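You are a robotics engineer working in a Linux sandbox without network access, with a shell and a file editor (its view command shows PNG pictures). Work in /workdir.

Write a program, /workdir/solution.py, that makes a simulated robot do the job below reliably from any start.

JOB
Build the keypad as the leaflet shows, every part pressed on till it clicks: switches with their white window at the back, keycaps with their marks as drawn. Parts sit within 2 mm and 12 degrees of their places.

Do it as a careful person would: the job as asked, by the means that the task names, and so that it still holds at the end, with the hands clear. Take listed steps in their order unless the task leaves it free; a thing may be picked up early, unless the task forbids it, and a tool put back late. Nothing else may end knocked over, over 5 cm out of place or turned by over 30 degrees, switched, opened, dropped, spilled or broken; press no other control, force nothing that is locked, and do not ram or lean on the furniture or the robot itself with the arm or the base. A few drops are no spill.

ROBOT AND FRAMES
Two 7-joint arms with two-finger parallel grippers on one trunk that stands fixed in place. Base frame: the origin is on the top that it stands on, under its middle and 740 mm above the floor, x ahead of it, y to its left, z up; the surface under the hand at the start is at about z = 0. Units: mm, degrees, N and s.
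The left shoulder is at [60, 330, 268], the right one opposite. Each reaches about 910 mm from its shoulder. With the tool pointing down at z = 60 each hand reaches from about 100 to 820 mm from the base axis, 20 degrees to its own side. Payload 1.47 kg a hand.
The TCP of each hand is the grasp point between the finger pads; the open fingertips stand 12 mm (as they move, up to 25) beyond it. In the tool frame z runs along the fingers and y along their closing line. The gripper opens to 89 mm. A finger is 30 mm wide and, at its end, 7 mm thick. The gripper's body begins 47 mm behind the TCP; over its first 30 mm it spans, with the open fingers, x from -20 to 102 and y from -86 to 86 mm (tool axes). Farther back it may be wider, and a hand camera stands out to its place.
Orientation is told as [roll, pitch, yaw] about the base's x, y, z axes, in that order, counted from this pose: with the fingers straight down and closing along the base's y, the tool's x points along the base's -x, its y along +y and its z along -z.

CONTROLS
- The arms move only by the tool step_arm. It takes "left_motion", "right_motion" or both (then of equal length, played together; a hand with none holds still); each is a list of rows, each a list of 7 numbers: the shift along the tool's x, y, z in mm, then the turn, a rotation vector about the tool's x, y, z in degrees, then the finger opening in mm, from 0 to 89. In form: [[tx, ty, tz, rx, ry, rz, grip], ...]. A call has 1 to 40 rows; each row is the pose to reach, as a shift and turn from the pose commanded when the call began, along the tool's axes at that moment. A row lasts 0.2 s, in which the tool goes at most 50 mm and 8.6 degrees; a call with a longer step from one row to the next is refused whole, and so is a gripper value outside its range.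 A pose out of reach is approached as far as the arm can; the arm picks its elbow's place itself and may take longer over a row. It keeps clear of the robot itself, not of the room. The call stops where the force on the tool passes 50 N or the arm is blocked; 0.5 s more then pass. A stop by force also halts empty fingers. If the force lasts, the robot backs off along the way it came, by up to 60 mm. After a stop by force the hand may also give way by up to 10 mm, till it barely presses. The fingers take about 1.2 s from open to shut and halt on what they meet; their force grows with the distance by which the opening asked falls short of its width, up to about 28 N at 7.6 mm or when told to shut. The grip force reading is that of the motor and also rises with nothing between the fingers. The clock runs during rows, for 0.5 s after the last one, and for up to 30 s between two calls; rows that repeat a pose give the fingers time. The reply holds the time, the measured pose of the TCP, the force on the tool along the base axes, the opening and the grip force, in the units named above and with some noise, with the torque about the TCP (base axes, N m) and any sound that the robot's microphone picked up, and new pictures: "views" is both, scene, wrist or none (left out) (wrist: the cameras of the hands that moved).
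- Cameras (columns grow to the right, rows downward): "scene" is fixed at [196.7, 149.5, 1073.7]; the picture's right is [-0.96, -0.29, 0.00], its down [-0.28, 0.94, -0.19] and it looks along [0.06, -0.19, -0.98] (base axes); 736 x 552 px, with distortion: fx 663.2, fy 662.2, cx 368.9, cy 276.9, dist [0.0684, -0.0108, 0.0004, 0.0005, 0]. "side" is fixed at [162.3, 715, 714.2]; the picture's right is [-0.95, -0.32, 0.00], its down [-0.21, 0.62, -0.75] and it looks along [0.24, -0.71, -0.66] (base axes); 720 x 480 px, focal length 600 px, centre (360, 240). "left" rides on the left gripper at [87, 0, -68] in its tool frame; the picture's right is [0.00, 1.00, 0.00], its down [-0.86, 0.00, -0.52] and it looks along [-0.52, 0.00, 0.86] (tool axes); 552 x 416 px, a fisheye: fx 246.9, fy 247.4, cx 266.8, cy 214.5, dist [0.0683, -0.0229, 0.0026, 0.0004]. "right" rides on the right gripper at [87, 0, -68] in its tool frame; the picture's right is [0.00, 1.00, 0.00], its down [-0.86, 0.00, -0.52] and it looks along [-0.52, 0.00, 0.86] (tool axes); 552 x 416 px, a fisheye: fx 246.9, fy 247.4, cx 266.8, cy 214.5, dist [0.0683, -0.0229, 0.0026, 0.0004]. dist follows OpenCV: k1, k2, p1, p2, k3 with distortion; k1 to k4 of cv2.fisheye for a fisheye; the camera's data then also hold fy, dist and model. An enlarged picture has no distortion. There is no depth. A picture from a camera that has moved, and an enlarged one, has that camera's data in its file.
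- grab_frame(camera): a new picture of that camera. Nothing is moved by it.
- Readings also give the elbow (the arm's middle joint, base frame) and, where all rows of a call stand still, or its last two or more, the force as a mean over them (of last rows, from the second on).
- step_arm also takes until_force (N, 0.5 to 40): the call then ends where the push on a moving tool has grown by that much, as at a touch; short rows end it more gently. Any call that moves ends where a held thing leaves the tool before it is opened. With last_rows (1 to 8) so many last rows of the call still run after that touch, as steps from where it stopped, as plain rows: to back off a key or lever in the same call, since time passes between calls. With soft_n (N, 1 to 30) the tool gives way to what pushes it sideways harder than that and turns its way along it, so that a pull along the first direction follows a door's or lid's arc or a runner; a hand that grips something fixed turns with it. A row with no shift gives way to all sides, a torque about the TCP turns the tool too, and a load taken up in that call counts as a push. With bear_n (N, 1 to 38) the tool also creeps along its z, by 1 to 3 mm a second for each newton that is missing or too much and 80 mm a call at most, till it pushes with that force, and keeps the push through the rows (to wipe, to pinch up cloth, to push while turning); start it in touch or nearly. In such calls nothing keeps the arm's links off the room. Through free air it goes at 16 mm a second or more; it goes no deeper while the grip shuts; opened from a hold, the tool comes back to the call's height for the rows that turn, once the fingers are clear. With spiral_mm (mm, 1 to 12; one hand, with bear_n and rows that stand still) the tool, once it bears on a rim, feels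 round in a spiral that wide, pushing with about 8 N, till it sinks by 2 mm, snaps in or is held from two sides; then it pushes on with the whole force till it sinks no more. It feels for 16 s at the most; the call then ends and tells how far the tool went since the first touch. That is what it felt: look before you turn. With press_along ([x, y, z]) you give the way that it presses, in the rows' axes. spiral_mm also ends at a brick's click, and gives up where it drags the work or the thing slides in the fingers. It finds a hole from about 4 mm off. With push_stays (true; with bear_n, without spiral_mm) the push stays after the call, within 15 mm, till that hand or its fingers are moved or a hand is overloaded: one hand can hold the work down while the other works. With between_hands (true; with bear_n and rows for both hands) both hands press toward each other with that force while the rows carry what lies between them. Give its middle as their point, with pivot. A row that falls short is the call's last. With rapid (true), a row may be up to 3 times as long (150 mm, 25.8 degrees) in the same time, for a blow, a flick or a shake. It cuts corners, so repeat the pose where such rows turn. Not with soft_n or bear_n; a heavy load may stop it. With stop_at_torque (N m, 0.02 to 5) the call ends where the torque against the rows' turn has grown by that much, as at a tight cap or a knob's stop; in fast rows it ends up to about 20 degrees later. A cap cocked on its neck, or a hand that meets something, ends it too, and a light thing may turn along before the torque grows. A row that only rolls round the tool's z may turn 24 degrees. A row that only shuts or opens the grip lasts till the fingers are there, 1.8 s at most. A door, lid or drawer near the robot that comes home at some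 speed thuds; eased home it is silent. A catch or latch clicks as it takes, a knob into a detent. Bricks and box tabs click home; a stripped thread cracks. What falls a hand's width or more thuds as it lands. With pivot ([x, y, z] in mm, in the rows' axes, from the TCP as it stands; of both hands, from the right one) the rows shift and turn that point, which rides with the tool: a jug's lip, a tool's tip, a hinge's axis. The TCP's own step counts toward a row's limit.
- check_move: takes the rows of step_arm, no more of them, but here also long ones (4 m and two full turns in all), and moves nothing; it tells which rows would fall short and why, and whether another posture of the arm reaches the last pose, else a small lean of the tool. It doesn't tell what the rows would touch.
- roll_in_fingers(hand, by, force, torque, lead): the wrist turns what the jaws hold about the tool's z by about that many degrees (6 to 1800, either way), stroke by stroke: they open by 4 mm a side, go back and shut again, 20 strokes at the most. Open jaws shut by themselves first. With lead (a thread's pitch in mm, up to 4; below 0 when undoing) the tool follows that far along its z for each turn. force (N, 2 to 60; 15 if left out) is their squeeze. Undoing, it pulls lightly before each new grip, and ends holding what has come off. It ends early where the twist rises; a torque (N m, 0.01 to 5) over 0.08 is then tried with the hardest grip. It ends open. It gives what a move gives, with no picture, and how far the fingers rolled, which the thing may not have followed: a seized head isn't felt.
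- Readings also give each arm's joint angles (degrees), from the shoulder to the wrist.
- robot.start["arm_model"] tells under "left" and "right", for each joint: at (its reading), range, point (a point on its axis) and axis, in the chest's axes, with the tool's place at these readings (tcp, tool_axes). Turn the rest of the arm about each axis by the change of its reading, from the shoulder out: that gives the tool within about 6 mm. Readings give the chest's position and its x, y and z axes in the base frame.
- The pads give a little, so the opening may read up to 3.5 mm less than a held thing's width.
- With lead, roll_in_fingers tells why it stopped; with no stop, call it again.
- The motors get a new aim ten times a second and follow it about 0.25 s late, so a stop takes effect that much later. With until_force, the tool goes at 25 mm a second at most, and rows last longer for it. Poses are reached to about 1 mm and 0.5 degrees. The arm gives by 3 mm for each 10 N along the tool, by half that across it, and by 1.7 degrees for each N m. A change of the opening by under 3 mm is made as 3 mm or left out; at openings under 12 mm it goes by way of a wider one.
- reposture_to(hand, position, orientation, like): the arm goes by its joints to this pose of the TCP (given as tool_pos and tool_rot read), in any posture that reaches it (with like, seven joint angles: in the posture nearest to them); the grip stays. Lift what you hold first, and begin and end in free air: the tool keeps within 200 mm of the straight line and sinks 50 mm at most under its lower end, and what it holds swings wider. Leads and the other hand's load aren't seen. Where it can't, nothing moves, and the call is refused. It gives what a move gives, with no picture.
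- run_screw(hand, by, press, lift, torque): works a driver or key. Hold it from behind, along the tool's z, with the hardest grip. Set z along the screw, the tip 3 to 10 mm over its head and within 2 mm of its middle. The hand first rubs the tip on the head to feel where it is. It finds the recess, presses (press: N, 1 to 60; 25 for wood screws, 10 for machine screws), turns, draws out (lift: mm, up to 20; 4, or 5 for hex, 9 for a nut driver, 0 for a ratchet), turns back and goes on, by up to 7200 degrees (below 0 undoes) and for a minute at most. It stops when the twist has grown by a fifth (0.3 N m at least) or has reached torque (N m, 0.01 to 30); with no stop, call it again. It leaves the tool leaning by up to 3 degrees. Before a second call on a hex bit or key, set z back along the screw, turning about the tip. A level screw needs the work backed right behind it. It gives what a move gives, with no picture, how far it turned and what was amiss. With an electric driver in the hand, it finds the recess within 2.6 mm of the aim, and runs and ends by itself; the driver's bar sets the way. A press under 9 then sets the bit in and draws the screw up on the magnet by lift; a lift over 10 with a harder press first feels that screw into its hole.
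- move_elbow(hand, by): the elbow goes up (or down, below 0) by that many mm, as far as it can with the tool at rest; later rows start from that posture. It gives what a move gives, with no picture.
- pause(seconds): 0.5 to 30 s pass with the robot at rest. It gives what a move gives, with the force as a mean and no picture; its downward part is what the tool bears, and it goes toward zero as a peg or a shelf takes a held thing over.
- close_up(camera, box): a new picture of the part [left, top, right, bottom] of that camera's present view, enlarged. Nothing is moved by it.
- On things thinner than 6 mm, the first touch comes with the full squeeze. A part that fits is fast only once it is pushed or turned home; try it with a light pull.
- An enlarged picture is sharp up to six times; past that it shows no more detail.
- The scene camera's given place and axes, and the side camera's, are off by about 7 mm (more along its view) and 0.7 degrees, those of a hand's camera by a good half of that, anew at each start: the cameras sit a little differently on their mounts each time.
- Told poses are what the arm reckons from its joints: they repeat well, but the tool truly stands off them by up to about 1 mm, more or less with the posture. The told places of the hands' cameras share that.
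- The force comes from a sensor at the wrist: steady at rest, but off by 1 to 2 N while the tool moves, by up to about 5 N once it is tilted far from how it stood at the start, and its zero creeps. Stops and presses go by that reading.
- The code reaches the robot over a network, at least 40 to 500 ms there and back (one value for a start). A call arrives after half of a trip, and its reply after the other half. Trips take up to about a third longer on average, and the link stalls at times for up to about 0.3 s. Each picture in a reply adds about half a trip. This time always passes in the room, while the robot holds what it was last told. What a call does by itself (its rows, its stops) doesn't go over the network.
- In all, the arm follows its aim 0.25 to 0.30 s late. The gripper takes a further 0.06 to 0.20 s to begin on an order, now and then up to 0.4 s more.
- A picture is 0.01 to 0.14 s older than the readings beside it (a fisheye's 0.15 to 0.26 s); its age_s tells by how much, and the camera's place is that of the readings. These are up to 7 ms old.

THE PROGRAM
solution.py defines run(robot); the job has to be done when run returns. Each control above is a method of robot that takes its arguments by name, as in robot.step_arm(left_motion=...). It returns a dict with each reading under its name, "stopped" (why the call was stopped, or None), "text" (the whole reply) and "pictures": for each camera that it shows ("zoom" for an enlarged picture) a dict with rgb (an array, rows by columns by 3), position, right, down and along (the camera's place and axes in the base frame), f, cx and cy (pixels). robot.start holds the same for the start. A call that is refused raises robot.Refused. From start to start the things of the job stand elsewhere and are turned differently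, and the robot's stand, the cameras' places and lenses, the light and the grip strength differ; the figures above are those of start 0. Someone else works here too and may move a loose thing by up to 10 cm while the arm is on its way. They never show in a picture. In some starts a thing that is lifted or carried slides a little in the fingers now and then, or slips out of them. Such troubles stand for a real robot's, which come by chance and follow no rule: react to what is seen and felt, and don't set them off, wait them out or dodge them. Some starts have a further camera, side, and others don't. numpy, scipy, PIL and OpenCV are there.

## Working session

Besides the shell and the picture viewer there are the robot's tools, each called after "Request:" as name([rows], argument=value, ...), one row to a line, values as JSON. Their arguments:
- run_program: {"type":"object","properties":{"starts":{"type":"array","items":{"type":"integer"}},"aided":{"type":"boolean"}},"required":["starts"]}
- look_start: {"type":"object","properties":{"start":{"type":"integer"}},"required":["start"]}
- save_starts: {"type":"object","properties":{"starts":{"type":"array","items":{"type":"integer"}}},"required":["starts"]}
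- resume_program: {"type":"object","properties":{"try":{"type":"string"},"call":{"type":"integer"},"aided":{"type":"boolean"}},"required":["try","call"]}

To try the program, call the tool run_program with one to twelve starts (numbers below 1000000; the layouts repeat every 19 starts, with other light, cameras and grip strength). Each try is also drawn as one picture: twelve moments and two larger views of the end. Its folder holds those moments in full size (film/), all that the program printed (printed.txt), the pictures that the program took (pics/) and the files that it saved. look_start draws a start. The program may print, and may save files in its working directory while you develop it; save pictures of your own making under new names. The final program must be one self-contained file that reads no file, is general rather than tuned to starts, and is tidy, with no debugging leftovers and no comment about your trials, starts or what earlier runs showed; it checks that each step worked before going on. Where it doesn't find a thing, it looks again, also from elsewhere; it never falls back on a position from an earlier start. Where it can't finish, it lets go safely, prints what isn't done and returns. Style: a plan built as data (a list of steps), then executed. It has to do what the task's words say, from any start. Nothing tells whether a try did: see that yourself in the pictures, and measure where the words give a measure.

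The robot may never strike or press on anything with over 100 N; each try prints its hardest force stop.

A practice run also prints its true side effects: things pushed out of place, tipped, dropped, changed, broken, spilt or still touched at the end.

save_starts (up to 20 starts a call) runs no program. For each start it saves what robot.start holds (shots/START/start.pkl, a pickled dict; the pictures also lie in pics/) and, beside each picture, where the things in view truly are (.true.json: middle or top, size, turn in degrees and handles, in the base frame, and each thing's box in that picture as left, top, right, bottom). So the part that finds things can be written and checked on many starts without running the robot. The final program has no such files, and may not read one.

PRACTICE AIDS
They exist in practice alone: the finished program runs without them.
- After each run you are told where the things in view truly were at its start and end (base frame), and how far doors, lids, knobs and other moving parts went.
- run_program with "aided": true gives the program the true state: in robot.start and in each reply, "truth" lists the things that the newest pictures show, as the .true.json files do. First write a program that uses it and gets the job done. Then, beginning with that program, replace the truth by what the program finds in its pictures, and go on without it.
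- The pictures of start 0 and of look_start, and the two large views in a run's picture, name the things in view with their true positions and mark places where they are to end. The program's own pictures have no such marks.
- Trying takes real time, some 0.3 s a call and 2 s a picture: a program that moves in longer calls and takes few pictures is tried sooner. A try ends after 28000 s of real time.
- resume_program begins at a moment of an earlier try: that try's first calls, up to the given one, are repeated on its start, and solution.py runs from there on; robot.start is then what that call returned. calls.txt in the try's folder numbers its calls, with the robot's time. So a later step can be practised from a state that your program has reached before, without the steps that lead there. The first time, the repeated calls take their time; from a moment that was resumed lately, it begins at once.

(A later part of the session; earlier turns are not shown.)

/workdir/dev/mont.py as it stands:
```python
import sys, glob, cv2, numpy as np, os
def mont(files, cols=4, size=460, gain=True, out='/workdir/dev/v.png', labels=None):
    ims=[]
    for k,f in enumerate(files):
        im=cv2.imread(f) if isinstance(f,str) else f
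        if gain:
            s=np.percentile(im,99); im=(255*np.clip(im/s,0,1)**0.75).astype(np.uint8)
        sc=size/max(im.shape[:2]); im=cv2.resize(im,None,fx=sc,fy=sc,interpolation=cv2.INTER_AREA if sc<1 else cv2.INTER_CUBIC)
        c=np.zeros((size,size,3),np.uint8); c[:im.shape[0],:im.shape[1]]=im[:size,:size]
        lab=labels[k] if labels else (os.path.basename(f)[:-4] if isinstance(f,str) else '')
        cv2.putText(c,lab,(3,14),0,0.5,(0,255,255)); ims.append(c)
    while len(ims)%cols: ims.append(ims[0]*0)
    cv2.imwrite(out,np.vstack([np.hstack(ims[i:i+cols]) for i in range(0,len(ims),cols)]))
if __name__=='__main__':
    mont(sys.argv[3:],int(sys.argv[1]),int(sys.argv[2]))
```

```bash
cd /workdir; cat src/s4_view.py src/s5_find.py
```

```text
from s2_shape import *

# ----------------------------------------------------------------------------------------------
# Pictures, and fitting a shape's edges to them
# ----------------------------------------------------------------------------------------------


# Each colour as seen against the mat: the logs of red/green, blue/green and brightness, and its
# spread in saturation, hue and brightness.
COLOURS = {
    "mat": (0.0, -0.01, 0.0, 0.045, 0.025, 0.18), "table": (-0.37, 0.02, -0.42, 0.05, 0.045, 0.25),
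    "cloth": (0.44, -0.49, -0.55, 0.15, 0.06, 0.35), "white": (-0.06, 0.13, 0.35, 0.07, 0.04, 0.27),
    "pale": (-0.03, 0.07, 0.0, 0.09, 0.04, 0.4), "steel": (-0.07, 0.18, 0.05, 0.08, 0.04, 0.4),
    "grey": (-0.05, 0.12, -0.28, 0.07, 0.035, 0.3), "black": (-0.03, 0.12, -0.95, 0.1, 0.05, 0.35),
    "red": (0.9, -0.01, -0.5, 0.24, 0.09, 0.35), "blue": (-0.44, 0.66, -0.3, 0.15, 0.06, 0.35),
    "green": (-0.8, -0.4, -0.53, 0.14, 0.1, 0.35), "yellow": (0.1, -1.2, -0.08, 0.27, 0.06, 0.35),
    "gold": (0.17, -0.62, -0.36, 0.18, 0.05, 0.4), "purple": (0.27, 0.72, -0.27, 0.26, 0.08, 0.3),
}
HUES = list(COLOURS)


def tones(image):
    image = image + 0.07
    return np.log(np.stack([image[..., 0] / image[..., 1], image[..., 2] / image[..., 1], image.mean(-1)], -1))


def likeness(image):
    """How like each of the colours a balanced picture's pixels are; the likeliest gets 1."""
    table = np.array(list(COLOURS.values()), np.float32)
    outward = unit(table[:, :2] - np.float32([-0.1, 0.27]))
    u, v, w = np.moveaxis(tones(image)[..., None, :] - table[:, :3], -1, 0)
    far = (((u * outward[:, 0] + v * outward[:, 1]) / table[:, 3]) ** 2
           + ((v * outward[:, 0] - u * outward[:, 1]) / table[:, 4]) ** 2 + (w / table[:, 5]) ** 2)
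    likely = (1 + far / 5) ** -4 / table[:, 3:].prod(1)
    return np.sqrt(likely / likely.max(-1, keepdims=True))


class View:
    """An enlarged picture of a hand's camera. The lens tells where that camera sits on the tool."""

    def __init__(self, picture, tool, lens, blockers=()):
        self.rgb, self.f = picture["rgb"], picture["f"]
        self.middle = np.array([picture["cx"], picture["cy"]]) - 0.5
        self.tool, self.lens = tool, lens
        self.blockers = list(blockers)  # (shape, pose) of what may stand in the way
        self.floor = 0.12 * np.percentile(self.rgb[::4, ::4], 90) + 4
        self.blurred = {}

    @property
    def camera(self):
        return self.tool @ self.lens.mount

    def pixels(self, points):
        q = apply(inv(self.camera), points)
        return q[..., :2] / np.maximum(q[..., 2:], 1.0) * self.f + self.middle

    def rays(self, pixels):
        flat = (np.asarray(pixels, float) - self.middle) / self.f
        return np.concatenate([flat, np.ones_like(flat[..., :1])], -1) @ self.camera[:3, :3].T

    def on_level(self, pixels, z):
        """Where the rays through these pixels meet the level z."""
        rays, eye = self.rays(pixels), self.camera[:3, 3]
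        return eye + rays * ((z - eye[2]) / np.minimum(rays[..., 2:], -1e-3))

    def inside(self, pixels, margin=0):
        size = np.array(self.rgb.shape[1::-1]) - 1
        return ((pixels >= margin) & (pixels <= size - margin)).all(-1)

    def clear(self, points):
        """Which of these points no blocker hides."""
        free = np.ones(len(points), bool)
        for shape, T in self.blockers:
            back = inv(T)
            free &= ~shape.hides(apply(back, points), apply(back, self.camera[:3, 3]))
        return free

    def light(self):
        """The colour that the mat has, or would have, in this picture."""
        u, v, w = tones(self.smoothed(1.5)[0][::6, ::6] / self.lens.mat_colour).reshape(-1, 3).T
        levels = np.r_[w[(np.hypot(u, v) < 0.06) & (w > -0.7)], w[np.hypot(u + 0.38, v - 0.02) < 0.1] + 0.42]
        return np.float32(self.lens.mat_colour * (math.exp(np.median(levels)) if len(levels) > 300 else 1.0))

    def smoothed(self, blur):
        """The picture blurred by about that many pixels."""
        blur = round(max(1.0, blur) * 2) / 2
        if blur not in self.blurred:
            self.blurred[blur] = cv2.GaussianBlur(self.rgb.astype(np.float32), (0, 0), blur)
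        return self.blurred[blur], blur


def sample(image, pixels):
    pixels = pixels.astype(np.float32)
    return cv2.remap(image, pixels[..., 0], pixels[..., 1], cv2.INTER_LINEAR, borderMode=cv2.BORDER_REPLICATE)


def edges_showing(view, shape, T):
    index = shape.edges_seen_from(apply(inv(T), view.camera[:3, 3]))
    index = index[view.inside(view.pixels(apply(T, shape.points[index])), 6)]
    return index[view.clear(apply(T, shape.points[index]))]


def match_edges(view, shape, T, index, reach):
    """Looks for an edge of the picture within about reach mm of each edge sample.

    Gives, in the camera's frame, the normal of the plane through each edge found, its strength
    from 0 to 1 and how far off the sample it lies (mm)."""
    if not len(index):
        return np.zeros((0, 3)), np.zeros(0), np.zeros(0)
    local = inv(view.camera) @ T
    q, along = apply(local, shape.points[index]), shape.along[index] @ local[:3, :3].T
    flat = q[:, :2] / q[:, 2:]
    tangent = unit(along[:, :2] - flat * along[:, 2:])
    normal = np.c_[tangent[:, 1], -tangent[:, 0]]
    scale = view.f / np.median(q[:, 2])
    image, blur = view.smoothed(max(0.12, reach / 5) * scale)
    step = 0.7 * blur
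    count = math.ceil(max(2.2 * reach * scale / step, 2)) + 2
    offsets = np.arange(-count, count + 1) * step
    line = (flat * view.f + view.middle)[:, None] + offsets[:, None] * normal[:, None]
    aside = 1.5 * blur * tangent[:, None]
    profile = (sample(image, line - aside) + sample(image, line) + sample(image, line + aside)) / 3
    change = profile[:, 2:] - profile[:, :-2]
    slope = np.sqrt((change ** 2).mean(2))
    slope[change.sum(2) * shape.sign[index, None] < 0] = 0
    left, mid, right = slope[:, :-2], slope[:, 1:-1], slope[:, 2:]
    contrast = mid / (profile[:, 2:-2].mean(2) + view.floor)
    strength = np.where((mid >= left) & (mid > right), contrast ** 2 / (contrast ** 2 + 0.035 ** 2), 0)
    offsets = offsets[2:-2]
    best = (strength * contrast ** 0.3 * np.exp(-0.5 * (offsets / (reach * scale)) ** 2)).argmax(1)
    pick = np.arange(len(index)), best
    bend = np.minimum(left[pick] - 2 * mid[pick] + right[pick], -1e-9)
    found = offsets[best] + step * np.clip(0.5 * (left[pick] - right[pick]) / bend, -0.5, 0.5)
    planes = unit(np.c_[normal, -(flat * normal).sum(1) - found / view.f])
    return planes, strength[pick], (planes * q).sum(1)


def edge_equations(view, shape, T, index, reach):
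    """Weighted misfits of the edges, and how they change with a twist of the thing and of the camera."""
    planes, strength, off = match_edges(view, shape, T, index, reach)
    weight = np.sqrt(strength * shape.length[index]) / (1 + (off / (0.8 * reach)) ** 2)
    local = inv(view.camera) @ T
    points, own = shape.points[index], planes @ local[:3, :3]
    by_thing = np.c_[own, np.radians(np.cross(points, own))]
    by_camera = -np.c_[planes, np.radians(np.cross(apply(local, points), planes))]
    return weight * off, weight[:, None] * by_thing, weight[:, None] * by_camera


def fit_pose(views, shape, T, reaches=(1.2, 0.9, 0.6, 0.4, 0.3, 0.2, 0.2), prior=None, spread=None):
    """Moves the shape until its edges lie on those of the views.

    With a prior, each of the six coordinates is also drawn toward it, as firmly as spread says."""
    for k, reach in enumerate(reaches):
        if k % 3 == 0:
            showing = [edges_showing(view, shape, T) for view in views]
        normal, pull = np.diag([0.5, 0.5, 0.5, 0.01, 0.01, 0.01]), np.zeros(6)
        for view, index in zip(views, showing):
            off, by_thing, _ = edge_equations(view, shape, T, index, reach)
            normal, pull = normal + by_thing.T @ by_thing, pull - by_thing.T @ off
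        if prior is not None:
            firmness = (0.4 / np.asarray(spread, float)) ** 2
            normal, pull = normal + np.diag(firmness), pull + firmness * twist_between(T, prior)
        T = twisted(T, np.linalg.solve(normal, pull))
    return T


def edge_support(views, shape, T, reach=0.3):
    """The share of the shape's visible edge length that the views bear out."""
    found = expected = 0.0
    for view in views:
        index = edges_showing(view, shape, T)
        _, strength, off = match_edges(view, shape, T, index, reach)
        found += (shape.length[index] * strength * np.exp(-0.5 * (off / reach) ** 2)).sum()
        expected += shape.length[index].sum()
    return found / (expected + 10)
from s3_models import *
from s4_view import *

# ----------------------------------------------------------------------------------------------
# Finding large flat things
# ----------------------------------------------------------------------------------------------


class Chart:
    """A grid over the bench; its rows run along x and its columns along y."""

    def __init__(self, x, y, cell):
        self.corner, self.cell = np.array([x[0], y[0]], float), cell
        self.xy = np.stack(np.meshgrid(np.arange(*x, cell), np.arange(*y, cell), indexing="ij"), -1)

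    def picture(self, view, z):
        """The view laid flat on the level z, and where it shows that level."""
        points = np.dstack([self.xy, np.full(self.xy.shape[:2], z)])
        pixels = view.pixels(points)
        showing = view.inside(pixels, 2)
        few = points[::4, ::4]
        hidden = ~view.clear(few.reshape(-1, 3)).reshape(few.shape[:2])
        hidden = ndimage.binary_dilation(hidden, np.ones((3, 3)), 2).repeat(4, 0).repeat(4, 1)
        scale = view.f / abs(view.camera[2, 3] - z)
        image = sample(view.smoothed(0.4 * self.cell * scale)[0], pixels)
        return image, showing & ~hidden[:showing.shape[0], :showing.shape[1]]


def edge_field(image, floor, keen=0.06):
    """Each pixel's edge strength from 0 to 1, times the cosine and sine of twice its gradient's direction."""
    across, down = cv2.Sobel(image, cv2.CV_32F, 1, 0) / 8, cv2.Sobel(image, cv2.CV_32F, 0, 1) / 8
    power = (across ** 2 + down ** 2).mean(2)
    field = np.dstack([(across ** 2 - down ** 2).mean(2), 2 * (across * down).mean(2)])
    return field / (power + (keen * (image.mean(2) + floor)) ** 2)[..., None]


def search_level(views, shape, z, chart, yaws=range(0, 360, 4)):
    """The level pose at height z in which the shape's top outlines best lie on the views' edges."""
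    total, count = 0.0, 0.3
    for view in views:
        image, showing = chart.picture(view, z)
        showing = ndimage.binary_erosion(showing, iterations=2)[..., None]
        total, count = total + edge_field(image, view.floor) * showing, count + showing
    field = cv2.GaussianBlur(np.float32(total / count), (0, 0), 0.8)
    index = shape.edges_seen_from(Z * 1e4)
    index = index[np.abs(shape.points[index, 2]) < 10]
    half = math.ceil(np.linalg.norm(shape.points[index, :2], axis=1).max() / chart.cell) + 1
    field, best = np.pad(field, ((half, half), (half, half), (0, 0))), (-np.inf, None)
    for yaw in yaws:
        points, along = shape.points[index] @ turn(Z, yaw).T, shape.along[index] @ turn(Z, yaw).T
        twice = 2 * np.arctan2(along[:, 1], -along[:, 0])
        stencil = np.zeros((2 * half + 1, 2 * half + 1, 2), np.float32)
        np.add.at(stencil, tuple(np.rint(points[:, :2] / chart.cell + half).astype(int).T),
                  np.c_[np.cos(twice), np.sin(twice)] * shape.length[index, None])
        scores = cv2.matchTemplate(field, stencil, cv2.TM_CCORR)
        if scores.max() > best[0]:
            best = scores.max(), flat_pose(*chart.xy.reshape(-1, 2)[scores.argmax()], z, yaw)
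    return best[1]


WIDE = (4.0, 3.0, 2.5, 2.0, 1.5, 1.0, 0.8, 0.6, 0.5, 0.4, 0.3)  # reaches for fitting from a rough pose


def chart_round(T, half, cell):
    return Chart(*[(v - half, v + half) for v in T[:2, 3]], cell)


def best_fit(views, shape, starts, reaches, spread):
    """The best supported of the fits from several starting poses, and its support."""
    fits = [fit_pose(views, shape, T, reaches, T, spread) for T in starts]
    supports = [edge_support(views, shape, T, 0.4) for T in fits]
    return fits[int(np.argmax(supports))], max(supports)


def calibrate(lens, finger_view, views, case):
    """Puts the lens where the open fingers and all these views of the case agree.

    Gives the case's pose and the misfit left, in mm."""
    tool, (hand, _) = finger_view.tool, finger_view.blockers[0]
    starts = [tool @ pose(p=p) for p in itertools.product((-6, 0, 6), repeat=3)]
    T, _ = best_fit([finger_view], hand, starts, WIDE[:7], (9, 9, 9, 0.1, 0.1, 0.1))
    T, support = best_fit([finger_view], hand, [T], WIDE[5:], (9, 9, 9, 0.2, 0.2, 0.5))
    if support < 0.5:
        return case, math.inf
    tips = np.array([(12, y, 8) for y in (-48, 48)])
    tips_seen = apply(inv(finger_view.camera) @ T, tips)
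    lens.mount[:3, 3] += (tips - apply(lens.mount, tips_seen)).mean(0)
    marks, seen = np.vstack([rect(140, 120, 0), rect(40, 40, 60)]), []
    for view in views:
        T = search_level([view], CASE, PLATE_TOP, chart_round(case, 125, 1.5), yaw_of(case) + np.arange(-6, 7, 2))
        T = fit_pose([view], CASE, T, WIDE[2:7], T, (9, 9, 1, 0.05, 0.05, 3))
        T = fit_pose([view], CASE, T, WIDE[6:])
        if edge_support([view], CASE, T, 0.5) > 0.6:
            seen.append((view.tool, apply(inv(view.camera) @ T, marks)))
    if len(seen) < 3:
        return case, math.inf

    def misfits(twists):
        mount, wanted = twisted(lens.mount, twists[:6]), apply(twisted(case, twists[6:]), marks)
        return np.r_[np.ravel([apply(tool @ mount, points) - wanted for tool, points in seen]),
                     8 * (apply(mount, tips_seen) - tips).ravel()]

    result = optimize.least_squares(misfits, np.zeros(12), loss="soft_l1", f_scale=0.5)
    lens.mount = twisted(lens.mount, result.x[:6])
    return twisted(case, result.x[6:]), float(np.sqrt(np.mean(result.fun ** 2)))


def mat_colour(views, case):
    """The colour of the mat round the case, as a camera shows it."""
    ring, seen = apply(case, rect(185, 165, MAT_TOP - PLATE_TOP, 70, steps=12)), []
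    for view in views:
        pixels = view.pixels(ring)
        seen += list(sample(view.smoothed(2)[0], pixels[None])[0][view.inside(pixels, 3) & view.clear(ring)] + 1)
    seen = np.array(seen)
    return np.median(seen / seen[:, 1:2], 0) * np.median(seen[:, 1])


# ----------------------------------------------------------------------------------------------
# Recognising a small part, however it lies
# ----------------------------------------------------------------------------------------------

CELL, SLACK, STAGE = 1.25, 8, 30  # mm to a pixel of the search; pixels searched and kept each way
FINE = (1.2, 0.9, 0.7, 0.5, 0.3, 0.2)  # reaches for fitting a part
KEY_COLOUR = {"switch": "black", "controller": "purple", "display": "blue", "knob": "gold",
              **{kind: kind.split()[0] for kind in SHAPES if kind.endswith("cap")}}


def sphere(count):
    """Directions spread evenly, the first straight up."""
    z, angle = np.linspace(1, -1, count), np.arange(count) * math.pi * (3 - math.sqrt(5))
    return np.c_[np.sqrt(1 - z ** 2) * np.cos(angle), np.sqrt(1 - z ** 2) * np.sin(angle), z]


SIDES = sphere(160)
ATTITUDES = (turns(Z, np.arange(0, 360, 15.0))[:, None]
             @ np.swapaxes(frames(sphere(240), X + 0.01 * Y), 1, 2)[:, [1, 2, 0]]).reshape(-1, 3, 3)


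def spread_over(index, weights, count):
    """So many of the indices, each as often as its weight says."""
    total = np.cumsum(weights)
    return index[np.searchsorted(total, (np.arange(count) + 0.5) / count * total[-1])]


@functools.lru_cache(maxsize=None)
def aspects(kind):
    """For each of SIDES: edge points and their directions, surface spots and their colours, and the area seen."""
    shape, rows = SHAPES[kind], []
    for side in SIDES:
        edges = shape.edges_seen_from(side * 1e4)
        edges = spread_over(edges, shape.length[edges], 48)
        spots, facing = shape.spots_seen_from(side * 1e4, 3)
        spots = spread_over(spots, facing, 40)
        rows.append((shape.points[edges] - shape.centre, shape.along[edges], shape.spots[0][spots] - shape.centre,
                     [HUES.index(colour) for colour in shape.spots[2][spots]], facing.sum()))
    return [np.array(column) for column in zip(*rows)]


class Stage:
    """What a view shows round a point, seen squarely: maps of 8 edge directions and of all colours."""

    def __init__(self, view, point):
        self.axes = frames(view.camera[:3, 3] - point, view.camera[:3, 0])
        grid = np.moveaxis(np.mgrid[-2 * STAGE:2 * STAGE + 1, -2 * STAGE:2 * STAGE + 1], 0, -1) * CELL / 2
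        pixels = view.pixels(point + grid @ self.axes[:, 1:].T)
        image = sample(view.smoothed(0.3 * np.linalg.norm(pixels[1, 0] - pixels[0, 0]) / CELL * 2)[0], pixels)
        field, twice = edge_field(image, view.floor, 0.035), np.arange(8) * math.pi / 4
        edges = np.maximum(field @ np.float32([np.cos(twice), np.sin(twice)]), 0) ** 2
        edges = cv2.GaussianBlur(cv2.dilate(edges, np.ones((3, 3))), (0, 0), 1.2)
        self.colours = likeness(image / view.light)
        self.near = np.linalg.norm(grid, axis=-1) < 18
        maps = np.dstack([edges, cv2.blur(self.colours, (3, 3))]) * view.inside(pixels)[..., None]
        self.maps = np.moveaxis(np.uint8(255 * maps[::2, ::2]), -1, 0)

    def area_of(self, colour):
        return (self.colours[self.near, HUES.index(colour)] > 0.6).sum() * (CELL / 2) ** 2

    def scores(self, kind, attitudes):
        """For each attitude, how well the part fits at each shift across the view."""
        edges, along, spots, colours, area = aspects(kind)
        own = np.swapaxes(attitudes, 1, 2) @ self.axes
        side, flat = (own[:, :, 0] @ SIDES.T).argmax(1), own[:, :, 1:]
        tangent = along[side] @ flat
        direction = np.rint(np.arctan2(tangent[..., 1], -tangent[..., 0]) * -8 / math.pi).astype(int) % 8
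        windows = np.lib.stride_tricks.sliding_window_view(self.maps, (2 * SLACK + 1,) * 2, (1, 2))
        means = []
        for points, layers in (edges[side], -direction % 8), (spots[side], 8 + colours[side]):
            at = np.clip(np.rint(points @ flat / CELL).astype(int) + STAGE - SLACK, 0, 2 * (STAGE - SLACK))
            total = np.zeros((len(attitudes), 2 * SLACK + 1, 2 * SLACK + 1), np.uint16)
            for k in range(points.shape[1]):
                total += windows[layers[:, k], at[:, k, 0], at[:, k, 1]]
            means.append(total / np.float32(255 * points.shape[1]))
        return means[0] + (means[1] - 0.3) * np.float32(area[side] / area.max())[:, None, None] ** 0.5


def rough_poses(stages, point, kind, count):
    """The best few poses of a part near that point, with their scores."""
    scores = [stage.scores(kind, ATTITUDES) for stage in stages]
    good = np.argsort(-sum(s.max((1, 2)) for s in scores))[:500]
    shifts = np.mgrid[-7:8, -7:8, -7:8].reshape(3, -1).T * 1.4
    total = 0.0
    for stage, score in zip(stages, scores):
        at = np.rint(shifts @ stage.axes[:, 1:] / CELL).astype(int) + SLACK
        total = total + np.pad(score[good], ((0, 0), (1, 1), (1, 1)))[(slice(None), *np.clip(at + 1, 0, 2 * SLACK + 2).T)]
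    found, shape = [], SHAPES[kind]
    for k in np.argsort(-total.max(1)):
        R = ATTITUDES[good[k]]
        T = pose(R, point + shifts[total[k].argmax()] - R @ shape.centre)
        if all(min(apart(T @ S, other)[1] for S in symmetries(kind)) > 22 for _, other in found):
            found.append((total[k].max() / len(stages), T))
            if len(found) == count:
                break
    return found


def symmetries(kind):
    """Turns that leave a part's body as it is, though not its marks."""
    step = {"knob": 15, "controller": 180, "display": 180}.get(kind, 90)
    return [pose(turn(Z, angle)) for angle in range(0, 360, step)]


def colour_support(views, shape, T):
    """How much of the shape's visible surface has the colour that it should have."""
    found = expected = 0.0
    for view in views:
        index, facing = shape.spots_seen_from(apply(inv(T), view.camera[:3, 3]))
        points = apply(T, shape.spots[0][index])
        facing = facing * view.inside(view.pixels(points)) * view.clear(points)
        like = likeness(sample(view.smoothed(1.5)[0], view.pixels(points)[None])[0] / view.light)
        found += facing @ like[np.arange(len(index)), [HUES.index(colour) for colour in shape.spots[2][index]]]
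        expected += facing.sum()
    return found / (expected + 5)


def merit(views, kind, T):
    return 0.7 * edge_support(views, SHAPES[kind], T) + 0.3 * colour_support(views, SHAPES[kind], T)


def polished(views, kind, T, rounds=2):
    """The best fit near that pose, also trying from a little way off, with its merit."""
    shape = SHAPES[kind]
    middle = pose(p=shape.centre)
    best = max(((merit(views, kind, T), T) for T in (T, fit_pose(views, shape, T, FINE))), key=lambda fit: fit[0])
    for _ in range(rounds):
        before, T = best
        for nudge in np.vstack([np.diag([2, 2, 2, 9, 9, 6]), -np.diag([2, 2, 2, 9, 9, 6])]):
            tried = fit_pose(views, shape, twisted(T @ middle, nudge) @ inv(middle), FINE)
            if apart(tried, best[1])[0] + apart(tried, best[1])[1] / 5 > 0.4:
                best = max(best, (merit(views, kind, tried), tried), key=lambda fit: fit[0])
        if best[0] < before + 0.01:
            break
    return best


def right_way_round(views, kind, T):
    """Of the poses that the body allows, the one in which the marks fit best, and by how much."""
    others = [pose(turn(X, 180), 2 * SHAPES[kind].centre)] if kind == "knob" else symmetries(kind)[1:]
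    choices = [fit_pose(views, SHAPES[kind], T @ S, FINE[3:]) for S in [pose(), *others]]
    merits = np.array([merit(views, kind, T) + 0.02 * T[2, 2] for T in choices])
    return choices[merits.argmax()], np.diff(np.sort(merits))[-1]


def recognise(views, point, kinds=tuple(SHAPES)):
    """Which part lies at about that point, and how: its merit, kind and pose."""
    best = 0.0, None, None
    for _ in range(2):
        stages = [Stage(view, point) for view in views]
        likely = [kind for kind in kinds if np.mean([stage.area_of(KEY_COLOUR[kind]) for stage in stages]) > 45]
        rough = [(score, kind, T) for kind in likely for score, T in rough_poses(stages, point, kind, 6)]
        rough = sorted(rough, key=lambda fit: -fit[0])[:9]
        fits = [(kind, fit_pose(views, SHAPES[kind], T, (1.5, 1.2, 0.9, 0.7, 0.5, 0.3))) for _, kind, T in rough]
        fits = [(kind, right_way_round(views, kind, T)[0])
                for kind, T in sorted(fits, key=lambda fit: -merit(views, *fit))[:3]]
        if not fits:
            break
        kind, T = max(fits, key=lambda fit: merit(views, *fit))
        T = right_way_round(views, kind, polished(views, kind, T)[1])[0]
        best = max(best, (merit(views, kind, T), kind, T), key=lambda fit: fit[0])
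        point, before = apply(T, SHAPES[kind].centre), point
        if np.abs(point - before).max() < 7:
            break
    return best
```

```bash
cd /workdir; cat src/s6_arm.py; cat dev/x3.py dev/data.py
```

```text
from s5_find import *

# ----------------------------------------------------------------------------------------------
# Keeping clear: obstacles are boxes, the robot is a set of balls and points
# ----------------------------------------------------------------------------------------------


def box(T, size, middle=(0, 0, 0)):
    """A box as the inverse of its pose and its half sizes."""
    return inv(T @ pose(p=middle)), np.asarray(size, float) / 2


def span(x, y, z):
    """An upright box from its ranges."""
    ranges = np.array([x, y, z], float)
    return box(pose(), np.ptp(ranges, axis=1), ranges.mean(1))


def boxes_of(shape, T):
    groups = [solid.corners for solid in shape.solids]
    if shape.details:
        groups.append(np.vstack([solid.corners for solid in shape.details]))
    return [box(T, np.ptp(g, axis=0), (g.min(0) + g.max(0)) / 2) for g in groups]


def clearance(boxes, points, radii=0.0, most=60.0):
    """For each set of points (the last axis but one), the least room between their balls and the boxes."""
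    flat = points.reshape(-1, 3).astype(np.float32)
    room = np.full(len(flat), np.inf, np.float32)
    if len(flat):
        low, high = flat.min(0), flat.max(0)
        reach = np.linalg.norm(high - low) / 2 + np.max(radii) + most
        for back, half in boxes:
            if (np.abs(apply(back, (low + high) / 2)) - half).max() < reach:
                out = np.abs(flat @ back[:3, :3].T.astype(np.float32) + np.float32(back[:3, 3])) - np.float32(half)
                deepest = np.maximum(np.maximum(out[:, 0], out[:, 1]), out[:, 2])
                outside = np.maximum(out, 0)
                room = np.minimum(room, np.sqrt(np.einsum("ij,ij->i", outside, outside)) + np.minimum(deepest, 0))
    return np.minimum((room.reshape(points.shape[:-1]) - radii).min(-1), most)


def finger_points(opening):
    """Points on the rims of both fingers, in the tool frame."""
    tip = fingertip(opening)
    rim = [(x, 0) for x in (0, 4.5, 9, 12.5)] + [(14.8, 1.2), (16, 3.5), (16, 8), (16, 13), (16, 19), (16, 28)]
    points = [(x, y, back) for x, back in rim for y in (0, 7)]
    points += [(x, 13.5, back) for x, back in ((0, 12), (4.5, 12), (8.5, 12), (8.5, 20), (8.5, 28))]
    return np.unique([(a * x, b * (opening / 2 + y), tip - back)
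                      for x, y, back in points for a in (-1, 1) for b in (-1, 1)], axis=0)


def hand_balls(opening):
    """The gripper behind its fingers, with the camera: rows of x, y, z and radius in the tool frame."""
    wide = opening / 2
    balls = [(0, s * y, z, r) for s in (-1, 1)
             for y, z, r in ((wide + 10, -24, 17), (wide + 27, -38, 14), (0.65 * wide + 46, -48 - 0.4 * wide, 13),
                             (28, -68, 27), (22, -100, 33), (15, -140, 38), (42, -165, 18))]
    balls += [(-48, y, z, 11) for y in (-10, 10) for z in (-88, -118)]
    balls += [(0, 0, -66, 26), (0, 0, -180, 42), (95, 0, -83, 23), (68, 0, -104, 12), (48, 0, -118, 12)]
    return np.array(balls, float)


def placed(poses, points):
    """The points in each of the poses."""
    poses = np.asarray(poses)
    return points @ np.swapaxes(poses[..., :3, :3], -1, -2) + poses[..., None, :3, 3]


# ----------------------------------------------------------------------------------------------
# The arms
# ----------------------------------------------------------------------------------------------

CRUISE = 115.0  # height of the TCP between places
ARM_ROOM = 10.0  # kept between an arm and the room


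class Trouble(Exception):
    """A step could not be done as planned; the text says why."""


class Linkage:
    """The kinematics of one arm, counted from the posture with all joints at zero."""

    def __init__(self, start, side):
        model = start["arm_model"][side]
        chest = pose(np.array(start["chest axes"], float).T, start["chest position"])
        self.limits, self.tool = np.array(model["range"], float), tool_pose(start, side)
        self.points, self.axes = apply(chest, model["point"]), unit(np.array(model["axis"]) @ chest[:3, :3].T)
        self.tool, self.points, self.axes = self.forward(-np.array(model["at"], float))
        self.shoulder = self.points[1]

    def forward(self, joints):
        """The tool's pose, and a point and the direction of each joint's axis."""
        R, p, points, axes = np.eye(3), np.zeros(3), [], []
        for point, axis, angle in zip(self.points, self.axes, joints):
            points.append(R @ point + p)
            axes.append(R @ axis)
            R = R @ turn(axis, angle)
            p = points[-1] - R @ point
        return pose(R, p) @ self.tool, np.array(points), np.array(axes)

    def spare(self, joints):
        """Degrees left to the nearest joint limit."""
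        return np.minimum(joints - self.limits[:, 0], self.limits[:, 1] - joints).min(-1)

    def solve(self, T, joints):
        """The posture nearest to these joints that reaches T, or None."""
        joints = np.array(joints, float)
        for _ in range(30):
            now, points, axes = self.forward(joints)
            miss = np.r_[T[:3, 3] - now[:3, 3], 200 * cv2.Rodrigues(T[:3, :3] @ now[:3, :3].T)[0].ravel()]
            if np.linalg.norm(miss) < 0.3:
                return joints if self.spare(joints) > 3 else None
            rates = np.radians(np.c_[np.cross(axes, now[:3, 3] - points), 200 * axes])
            change = rates @ np.linalg.solve(rates.T @ rates + 0.001 * np.eye(6), miss)
            joints += change * min(1.0, 20 / np.abs(change).max())
        return None

    def postures(self, T):
        """Postures that reach T, the plainest first: for each angle of the last joint the others follow."""
        last = np.arange(-168.0, 169.0, 4.0)
        hand = T[:3, :3] @ self.tool[:3, :3].T @ turns(self.axes[6], -last)
        span_ = apply(T @ inv(self.tool), self.points[6]) + hand @ (self.points[5] - self.points[6]) - self.shoulder
        length, line, across = np.linalg.norm(span_, axis=1), unit(span_), hand @ self.axes[5]
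        bends = np.linspace(24.0, 181.0, 80)
        folded = self.points[3] - self.shoulder + turns(self.axes[3], bends) @ (self.points[5] - self.points[3])
        bend = np.interp(-length, -np.linalg.norm(folded, axis=1), bends, left=-90, right=270)
        elbow = turns(self.axes[3], bend)
        own_line = unit(self.points[3] - self.shoulder + elbow @ (self.points[5] - self.points[3]))
        own_forearm = elbow @ self.axes[4]
        lean, skew = (own_line * own_forearm).sum(1), (line * across).sum(1)
        fixed = lean[:, None] * (line - skew[:, None] * across) / (1 - skew[:, None] ** 2 + 1e-9)
        free = 1 - (fixed ** 2).sum(1)
        found = []
        for side, back in itertools.product((1, -1), (1, -1)):
            forearm = fixed + side * np.sqrt(np.abs(free))[:, None] * unit(np.cross(line, across))
            upper = frames(line, forearm) @ np.swapaxes(frames(own_line, own_forearm), 1, 2)
            wrist = np.swapaxes(upper @ elbow, 1, 2) @ hand
            first = np.arctan2(back * upper[:, 1, 2], back * upper[:, 0, 2])
            third = np.arctan2(back * upper[:, 2, 1], -back * upper[:, 2, 0])
            angles = np.c_[first, back * np.arccos(np.clip(upper[:, 2, 2], -1, 1)), third, np.zeros(len(last)),
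                           np.arctan2(-wrist[:, 0, 1], wrist[:, 1, 1]), np.arctan2(-wrist[:, 2, 0], wrist[:, 2, 2]),
                           np.zeros(len(last))]
            joints = np.degrees(angles) * np.round(self.axes[:, 1] + self.axes[:, 2])
            joints[:, 3], joints[:, 6] = bend, last
            found.append(joints[(free > 0) & (self.spare(joints) > 6) & (np.abs(joints[:, 0]) < 135)])
        found = np.vstack(found)
        awkward = np.abs(found[:, 2]) + 0.3 * np.abs(found[:, 4]) + 3 * np.maximum(15 - self.spare(found), 0)
        return found[np.argsort(awkward)]

    def balls(self, joints, opening):
        """Balls that cover the arm and the hand: their middles and radii."""
        T, points, _ = self.forward(joints)
        shoulder, elbow, wrist, hand = points[1], points[3], points[5], hand_balls(opening)
        middles = [(shoulder + elbow) / 2, elbow, 0.67 * elbow + 0.33 * wrist, 0.33 * elbow + 0.67 * wrist, wrist,
                   apply(T, (0, 0, -235))]
        return (np.vstack([middles, apply(T, hand[:, :3]), apply(T, [(0, s * (opening / 2 + 4), 8) for s in (-1, 1)])]),
                np.r_[90, 95, 90, 75, 68, 48, hand[:, 3], 22, 22])


def tool_pose(reading, side):
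    R = Rotation.from_euler("xyz", reading[side + "_tool_rot"], degrees=True).as_matrix()
    return pose(R @ DOWN, reading[side + "_tool_pos"])


class Lens:
    """A hand's fisheye camera. Its mount is its pose on the tool: as told at first, then as calibrated."""

    def __init__(self, picture, tool):
        axes = Rotation.from_matrix(np.array([picture["right"], picture["down"], picture["along"]], float).T)
        self.mount = inv(tool) @ pose(axes.as_matrix(), picture["position"])
        self.f, self.dist = np.array([picture["f"], picture["fy"]]), picture["dist"]
        self.middle, self.size = np.array([picture["cx"], picture["cy"]]), np.array(picture["rgb"].shape[1::-1])

    def window(self, tool, point, radius):
        """The box of the fisheye picture that holds a ball round that point."""
        q = apply(inv(tool @ self.mount), point)
        angle = math.atan2(math.hypot(q[0], q[1]), q[2])
        bent = angle * (1 + sum(k * angle ** (2 * n + 2) for n, k in enumerate(self.dist)))
        half = np.clip(self.f[0] * radius / np.linalg.norm(q), 12, self.size[1] / 2 - 1)
        middle = np.clip(self.middle + self.f * bent * unit(q[:2]), half, self.size - 1 - half)
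        return [int(round(v)) for v in (*(middle - half), *(middle + half))]


class Arm:
    """One arm with its gripper and camera."""

    def __init__(self, robot, side, room):
        self.robot, self.side, self.room, self.other = robot, side, room, None
        self.linkage = Linkage(robot.start, side)
        self.read(robot.start)
        self.lens = Lens(robot.start.get("pictures", robot.start)[side], self.tool)
        self.aim, self.opening, self.heard = self.tool, min(self.gap, 89.0), []

    def read(self, reply):
        self.tool, self.joints = tool_pose(reply, self.side), np.array(reply[self.side + "_joint angles"], float)
        self.force = np.array(reply.get(self.side + "_mean force", reply[self.side + "_force"]), float)
        self.gap = float(reply[self.side + "_finger_gap"])

    def took(self, reply, aim):
        """Takes in a move's reply; true if the move ran to its end."""
        self.read(reply)
        self.heard += [line for line in reply["text"].splitlines() if line.startswith("heard")]
        self.aim = self.tool if reply["stopped"] else aim
        return not reply["stopped"]

    def follow(self, poses, **options):
        rows = [[*twist_between(self.aim, T).tolist(), float(self.opening)] for T in poses]
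        return self.took(self.robot.step_arm(**{self.side + "_motion": rows}, **options), poses[-1])

    def move(self, T, step=30.0, rest=1, **options):
        """Goes straight to T, by that many mm a row; true if nothing stopped it."""
        start, way = self.aim, twist_between(self.aim, T)
        count = min(40 - rest, max(1, math.ceil(max(np.linalg.norm(way[:3]) / step, np.linalg.norm(way[3:]) / 7))))
        return self.follow([twisted(start, way * (k + 1) / count) for k in range(count)] + [T] * rest, **options)

    def settle(self, T, within=0.3, tries=5):
        """Comes as near to T across the table as the joints' steps allow."""
        for k in range(tries):
            miss = T[:3, 3] - self.tool[:3, 3]
            if np.linalg.norm(miss[:2]) < within and abs(miss[2]) < 0.6:
                return
            self.move(pose(T[:3, :3], self.aim[:3, 3] + miss * (0.6 if np.linalg.norm(miss) < 1 else 1.0)))

    def set_fingers(self, opening):
        self.opening = opening
        self.follow([self.aim])

    def look(self, point, radius, blockers=()):
        """An enlarged picture of the ball round that point."""
        picture = self.robot.close_up(camera=self.side, box=self.lens.window(self.tool, point, radius))
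        return View(picture["pictures"]["zoom"], self.tool, self.lens, [(hand_shape(self.gap), self.tool), *blockers])

    def room_at(self, postures, boxes, fingers=True):
        """The least room that these postures leave to the boxes, and to the other arm less a margin."""
        middles, radii = zip(*[self.linkage.balls(joints, max(self.gap, self.opening)) for joints in postures])
        middles, radii = np.array(middles)[:, :None if fingers else -2], radii[0][:None if fingers else -2]
        others, sizes = self.other.linkage.balls(self.other.joints, self.other.gap)
        between = np.linalg.norm(middles[:, :, None] - others, axis=-1) - radii[:, None] - sizes
        own_foot = span(*[(v - 60, v + 60) for v in self.linkage.shoulder[:2]], (0, 330))
        other_foot = span(*[(v - 65, v + 65) for v in self.other.linkage.shoulder[:2]], (0, 330))
        return min(clearance(boxes + [other_foot], middles, radii).min(), between.min() - 10,
                   clearance([own_foot], middles[:, 4:], radii[4:]).min() - 5)

    def posture_for(self, T, plain=False):
        """A posture that reaches T with room to spare, or None. A plain one has its elbow up."""
        walls, postures = self.room.walls(), self.linkage.postures(T)
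        if plain:
            postures = postures[(np.abs(postures[:, 2]) < 35) & (np.abs(postures[:, 4]) < 110)]
        for joints in postures[:48:3]:
            if self.room_at([joints], walls, fingers=False) > ARM_ROOM:
                return joints
        return None

    def above(self, T, extra=0.0):
        """T raised until the fingers and the hand clear what lies on the bench."""
        return shifted(T, Z * (max(0.0, CRUISE - 25 - apply(T, (0, 0, 25))[2]) + extra))

    def way_is_clear(self, start, end):
        steps = np.linspace(0, 1, 3 + int(np.abs(end - start).max() / 6))[1:]
        boxes = self.room.walls() + self.room.things()
        least = min(ARM_ROOM, self.room_at([start], boxes) - 1)
        return self.room_at([start + (end - start) * s for s in steps], boxes) > least

    def swing(self, joints, T=None):
        T = self.linkage.forward(joints)[0] if T is None else T
        angles = Rotation.from_matrix(T[:3, :3] @ DOWN).as_euler("xyz", degrees=True)
        try:
            reply = self.robot.reposture_to(hand=self.side, position=T[:3, 3].tolist(),
                                            orientation=angles.tolist(), like=joints.tolist())
        except self.robot.Refused as refusal:
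            raise Trouble(f"the {self.side} arm was refused its way: {refusal}") from None
        if not self.took(reply, T):
            raise Trouble(f"the {self.side} arm was stopped on its way: {reply['stopped']}")

    def rise(self, extra=0.0):
        T = self.above(self.aim, extra)
        if T[2, 3] > self.aim[2, 3] + 3:
            self.move(T, rest=0)

    def travel(self, T, joints=None):
        """Goes through free air to T, or to above T if T is low."""
        joints = self.posture_for(T) if joints is None else joints
        if joints is None:
            raise Trouble(f"the {self.side} arm can't reach {T[:3, 3].round()}")
        self.rise()
        for lift, extra in itertools.product((0, 70), (0, 70, 150)):
            goal = self.above(T, extra)
            end = self.linkage.solve(goal, joints)
            start = self.linkage.solve(shifted(self.aim, Z * lift), self.joints) if lift else self.joints
            if start is None or end is None:
                continue
            for via in [], [self.home(start, end)]:
                stops = [start, *via, end]
                if all(self.way_is_clear(a, b) for a, b in zip(stops, stops[1:])):
                    self.rise(lift)
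                    for posture in via:
                        self.swing(posture)
                    self.swing(end, goal)
                    if extra:
                        self.move(self.above(T))
                    return
        raise Trouble(f"the {self.side} arm finds no clear way to {T[:3, 3].round()}")

    def home(self, start, end):
        """A posture high over the bench, between two others."""
        return np.array([25.0, -15, 0, 115, 0, 80, (start[6] + end[6]) / 2])

    def vantage(self, point, eyes, yaws=None, tilts=(0, 25, -20), radius=10.0):
        """The nearest tool pose and posture that put the camera at one of the eyes, with the point in view.

        The view must stay free of the fingers for that many degrees round the point."""
        yaws = yaw_of(self.tool) + 180 + np.arange(0, 360, 45) if yaws is None else yaws
        choices = []
        for yaw, tilt in itertools.product(yaws, tilts):
            R = turn(Z, yaw) @ DOWN @ turn(Y, tilt)
            for eye in eyes:
                T = pose(R, eye - R @ self.lens.mount[:3, 3])
                right, down, along = apply(inv(T @ self.lens.mount), point)
                if along > 0 and abs(right) < 0.6 * along and radius - 46 < math.degrees(math.atan2(down, along)) < 12 - radius:
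                    distance, angle = apart(T, self.tool)
                    choices.append((distance + 2 * angle + abs(tilt), len(choices), T))
        for _, _, T in sorted(choices):
            joints = self.posture_for(T, plain=True) if T[2, 3] > CRUISE - 35 else None
            if joints is not None:
                return T, joints
        return None

    def stand(self, T, joints):
        """Goes to a place to look from, and comes to rest there."""
        self.travel(T, joints)
        self.move(T, rest=0)

    def views_of(self, point, radius, count=3, distance=205.0, blockers=()):
        """Pictures of the ball round that point from up to so many sides."""
        ways, views = [turn(Z, a) @ turn(Y, b) @ Z for b in (30, 15) for a in range(0, 360, 45)], []
        used, self.opening = [], 89.0
        for _ in range(count):
            for least in 0.76, 0.88:
                free = [w for w in ways[:8 if least < 0.8 else None] if all(w @ u < least for u in used)]
                found = self.vantage(point, [point + distance * w for w in free])
                if found:
                    self.stand(*found)
                    views.append(self.look(point, radius, blockers))
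                    used.append(unit(views[-1].camera[:3, 3] - point))
                    break
        return views

    def park(self):
        """Lifts the hand high in front of its own shoulder, out of the other arm's way."""
        rest = np.array([0.0, -20, 0, 95, 0, 105, self.joints[6]])
        if np.abs(rest - self.joints).max() > 3:
            self.travel(self.linkage.forward(rest)[0], rest)
import pickle
np.set_printoptions(suppress=True, linewidth=220, precision=2)
class Room:
    def __init__(s, wall, foot): s.wall, s.foot = wall, foot
    def walls(s): return [span((-500, 1500), (-1500, 1500), (-100, 0)), span((-500, 1500), (-1500, s.wall), (0, 1500)), span((-70, 80), (-60, 60), (0, 1100)),
                          box(pose(turn(Y, -60), (s.foot, 0, 0)), (270, 1200, 100), (135, 0, -50))]
    def things(s): return [span((140, s.foot), (-500, 600), (0, 45))]
DISP = {10:(322,85),0:(470,122),1:(429,107),2:(456,91),3:(246,147),4:(463,130),5:(418,244),6:(374,126),7:(375,-156),8:(406,103),9:(507,-115),11:(427,-11),12:(482,72),13:(389,92),14:(469,214),15:(466,110),16:(466,62),17:(504,81),18:(324,220)}
def run(robot):
    import os, json
    n = int(os.getcwd().split('start')[-1]); lay = n % 19
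    truth = json.load(open(f'/workdir/shots/{lay}/pics/000_scene.true.json'))['things']; seen = {(t['name'], tuple(t['centre'])) for t in truth}
    for f in ('left', 'right', 'side'):
        for t in json.load(open(f'/workdir/shots/{lay}/pics/000_{f}.true.json'))['things']:
            if (t['name'], tuple(t['centre'])) not in seen: truth.append(t); seen.add((t['name'], tuple(t['centre'])))
    room = Room(-465, 490); L, R = Arm(robot, 'left', room), Arm(robot, 'right', room); L.other, R.other = R, L
    D = dict(truth=truth, lens={a.side: dict(a.lens.__dict__) for a in (L, R)}, views=[])
    def keep(a, tag, V):
        for v in V: D['views'].append(dict(tag=tag, side=a.side, png=cv2.imencode('.png', v.rgb)[1], f=v.f, cx=v.middle[0] + .5, cy=v.middle[1] + .5, tool=v.tool, gap=a.gap, q=a.joints))
    case = np.array([t for t in truth if 'case' in t['name']][0]['centre']); case[2] = 30
    parts = [(k, np.array(t['centre'])) for k, t in enumerate(truth) if 'case' not in t['name']]
    if lay in DISP: parts.append(('display', np.array([*DISP[lay], 13.])))
    todo = list(parts)
    for a in (L, R):
        a.other.park()
        a.opening = 89.0
        stations = [(400, 400), (250, 380), (230, 200), (420, 200), (420, 10), (230, 10)] if a is L else [(230, -170), (420, -170), (420, -350), (250, -380)]
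        for x, y in stations:
            P = np.array([x, y, 8.]); f = a.vantage(P, [P + (dx, dy, 340) for dx, dy in ((0, 0), (60, 0), (0, -60 * np.sign(y)))], tilts=(28,), radius=0)
            if f is None: print('no station', x, y); continue
            try: a.stand(*f); keep(a, ('survey', x, y), [a.look(P, 200)])
            except Trouble as e: print(e)
        for yaw, tilt in ((0, 0), (90, 25), (90, -15), (180, 0), (180, 28), (270, -15), (270, 20)):
            d = 230; t = math.radians(26 - tilt); f = None
            for yy in (yaw, yaw + 30, yaw - 30):
                f = f or a.vantage(case, [case + turn(Z, yy) @ (-d * math.sin(t), 0, d * math.cos(t))], [yy], (tilt,), 5)
            if f is None: print('no calib', a.side, yaw, tilt); continue
            try: a.stand(*f); keep(a, ('case', yaw, tilt), [a.look(case, 100)])
            except Trouble as e: print(e)
        for g in (89, 16):
            a.set_fingers(g); a.move(a.aim); keep(a, ('fingers', g), [a.look(apply(a.tool, (0, 0, 10)), g / 2 + 22)])
        for k, P in sorted(todo, key=lambda p: -p[1][1]):
            if a is L and P[1] < -50: continue
            try: V = a.views_of(P, 36)
            except Trouble as e: print(e); continue
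            keep(a, ('part', k), V)
            if len(V) < 3: print('views', a.side, k, P, len(V))
            else: todo = [p for p in todo if p[0] != k]
    print('left over', todo)
    pickle.dump(D, open('data.pkl', 'wb'))
import sys,pickle,glob,time; sys.path.insert(0,'/workdir/src'); sys.path.insert(0,'/workdir/dev')
from s6_arm import *
from mont import mont
np.set_printoptions(suppress=True,precision=2,linewidth=200)
import functools
HS=functools.lru_cache(None)(hand_shape)
def load(run):
    D=pickle.load(open(run+'/data.pkl','rb')); lens={}
    for s,d in D['lens'].items():
        l=Lens.__new__(Lens); l.__dict__.update(d); lens[s]=l
    V=[]
    for v in D['views']:
        w=View(dict(rgb=cv2.imdecode(v['png'],1),f=v['f'],cx=v['cx'],cy=v['cy']),v['tool'],lens[v['side']],[(HS(round(v['gap']*10)/10),v['tool'])])
        w.tag,w.side,w.gap=v['tag'],v['side'],v['gap']; V.append(w)
    return D['truth'],lens,V
def bgr(v): return np.ascontiguousarray(v.rgb[...,::-1])
def loadc(run):
    t,l,V=load(run); M=pickle.load(open('/workdir/dev/mounts.pkl','rb'))
    for s in l: l[s].mount=M[run,s][0]
    C=M[run,'left'][1]
    for s in l: l[s].mat_colour=mat_colour([v for v in V if v.side==s and v.tag[0]=='case'],C)
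    return t,l,V,C
RUNS=sorted(glob.glob('/workdir/runs/01[56]_*'))
def overlay(v,items,scale=1,gain=True):
    im=bgr(v)
    if gain: im=(255*np.clip(im/np.percentile(im,99),0,1)**0.7).astype(np.uint8)
    im=cv2.resize(im,None,fx=scale,fy=scale,interpolation=cv2.INTER_CUBIC)
    for sh,T in items:
        i=edges_showing(v,sh,T)
        for p in (v.pixels(apply(T,sh.points[i]))+.5)*scale-.5: cv2.circle(im,tuple(np.int32(p*16)),12,(0,255,0),-1,cv2.LINE_AA,4)
    return im
```

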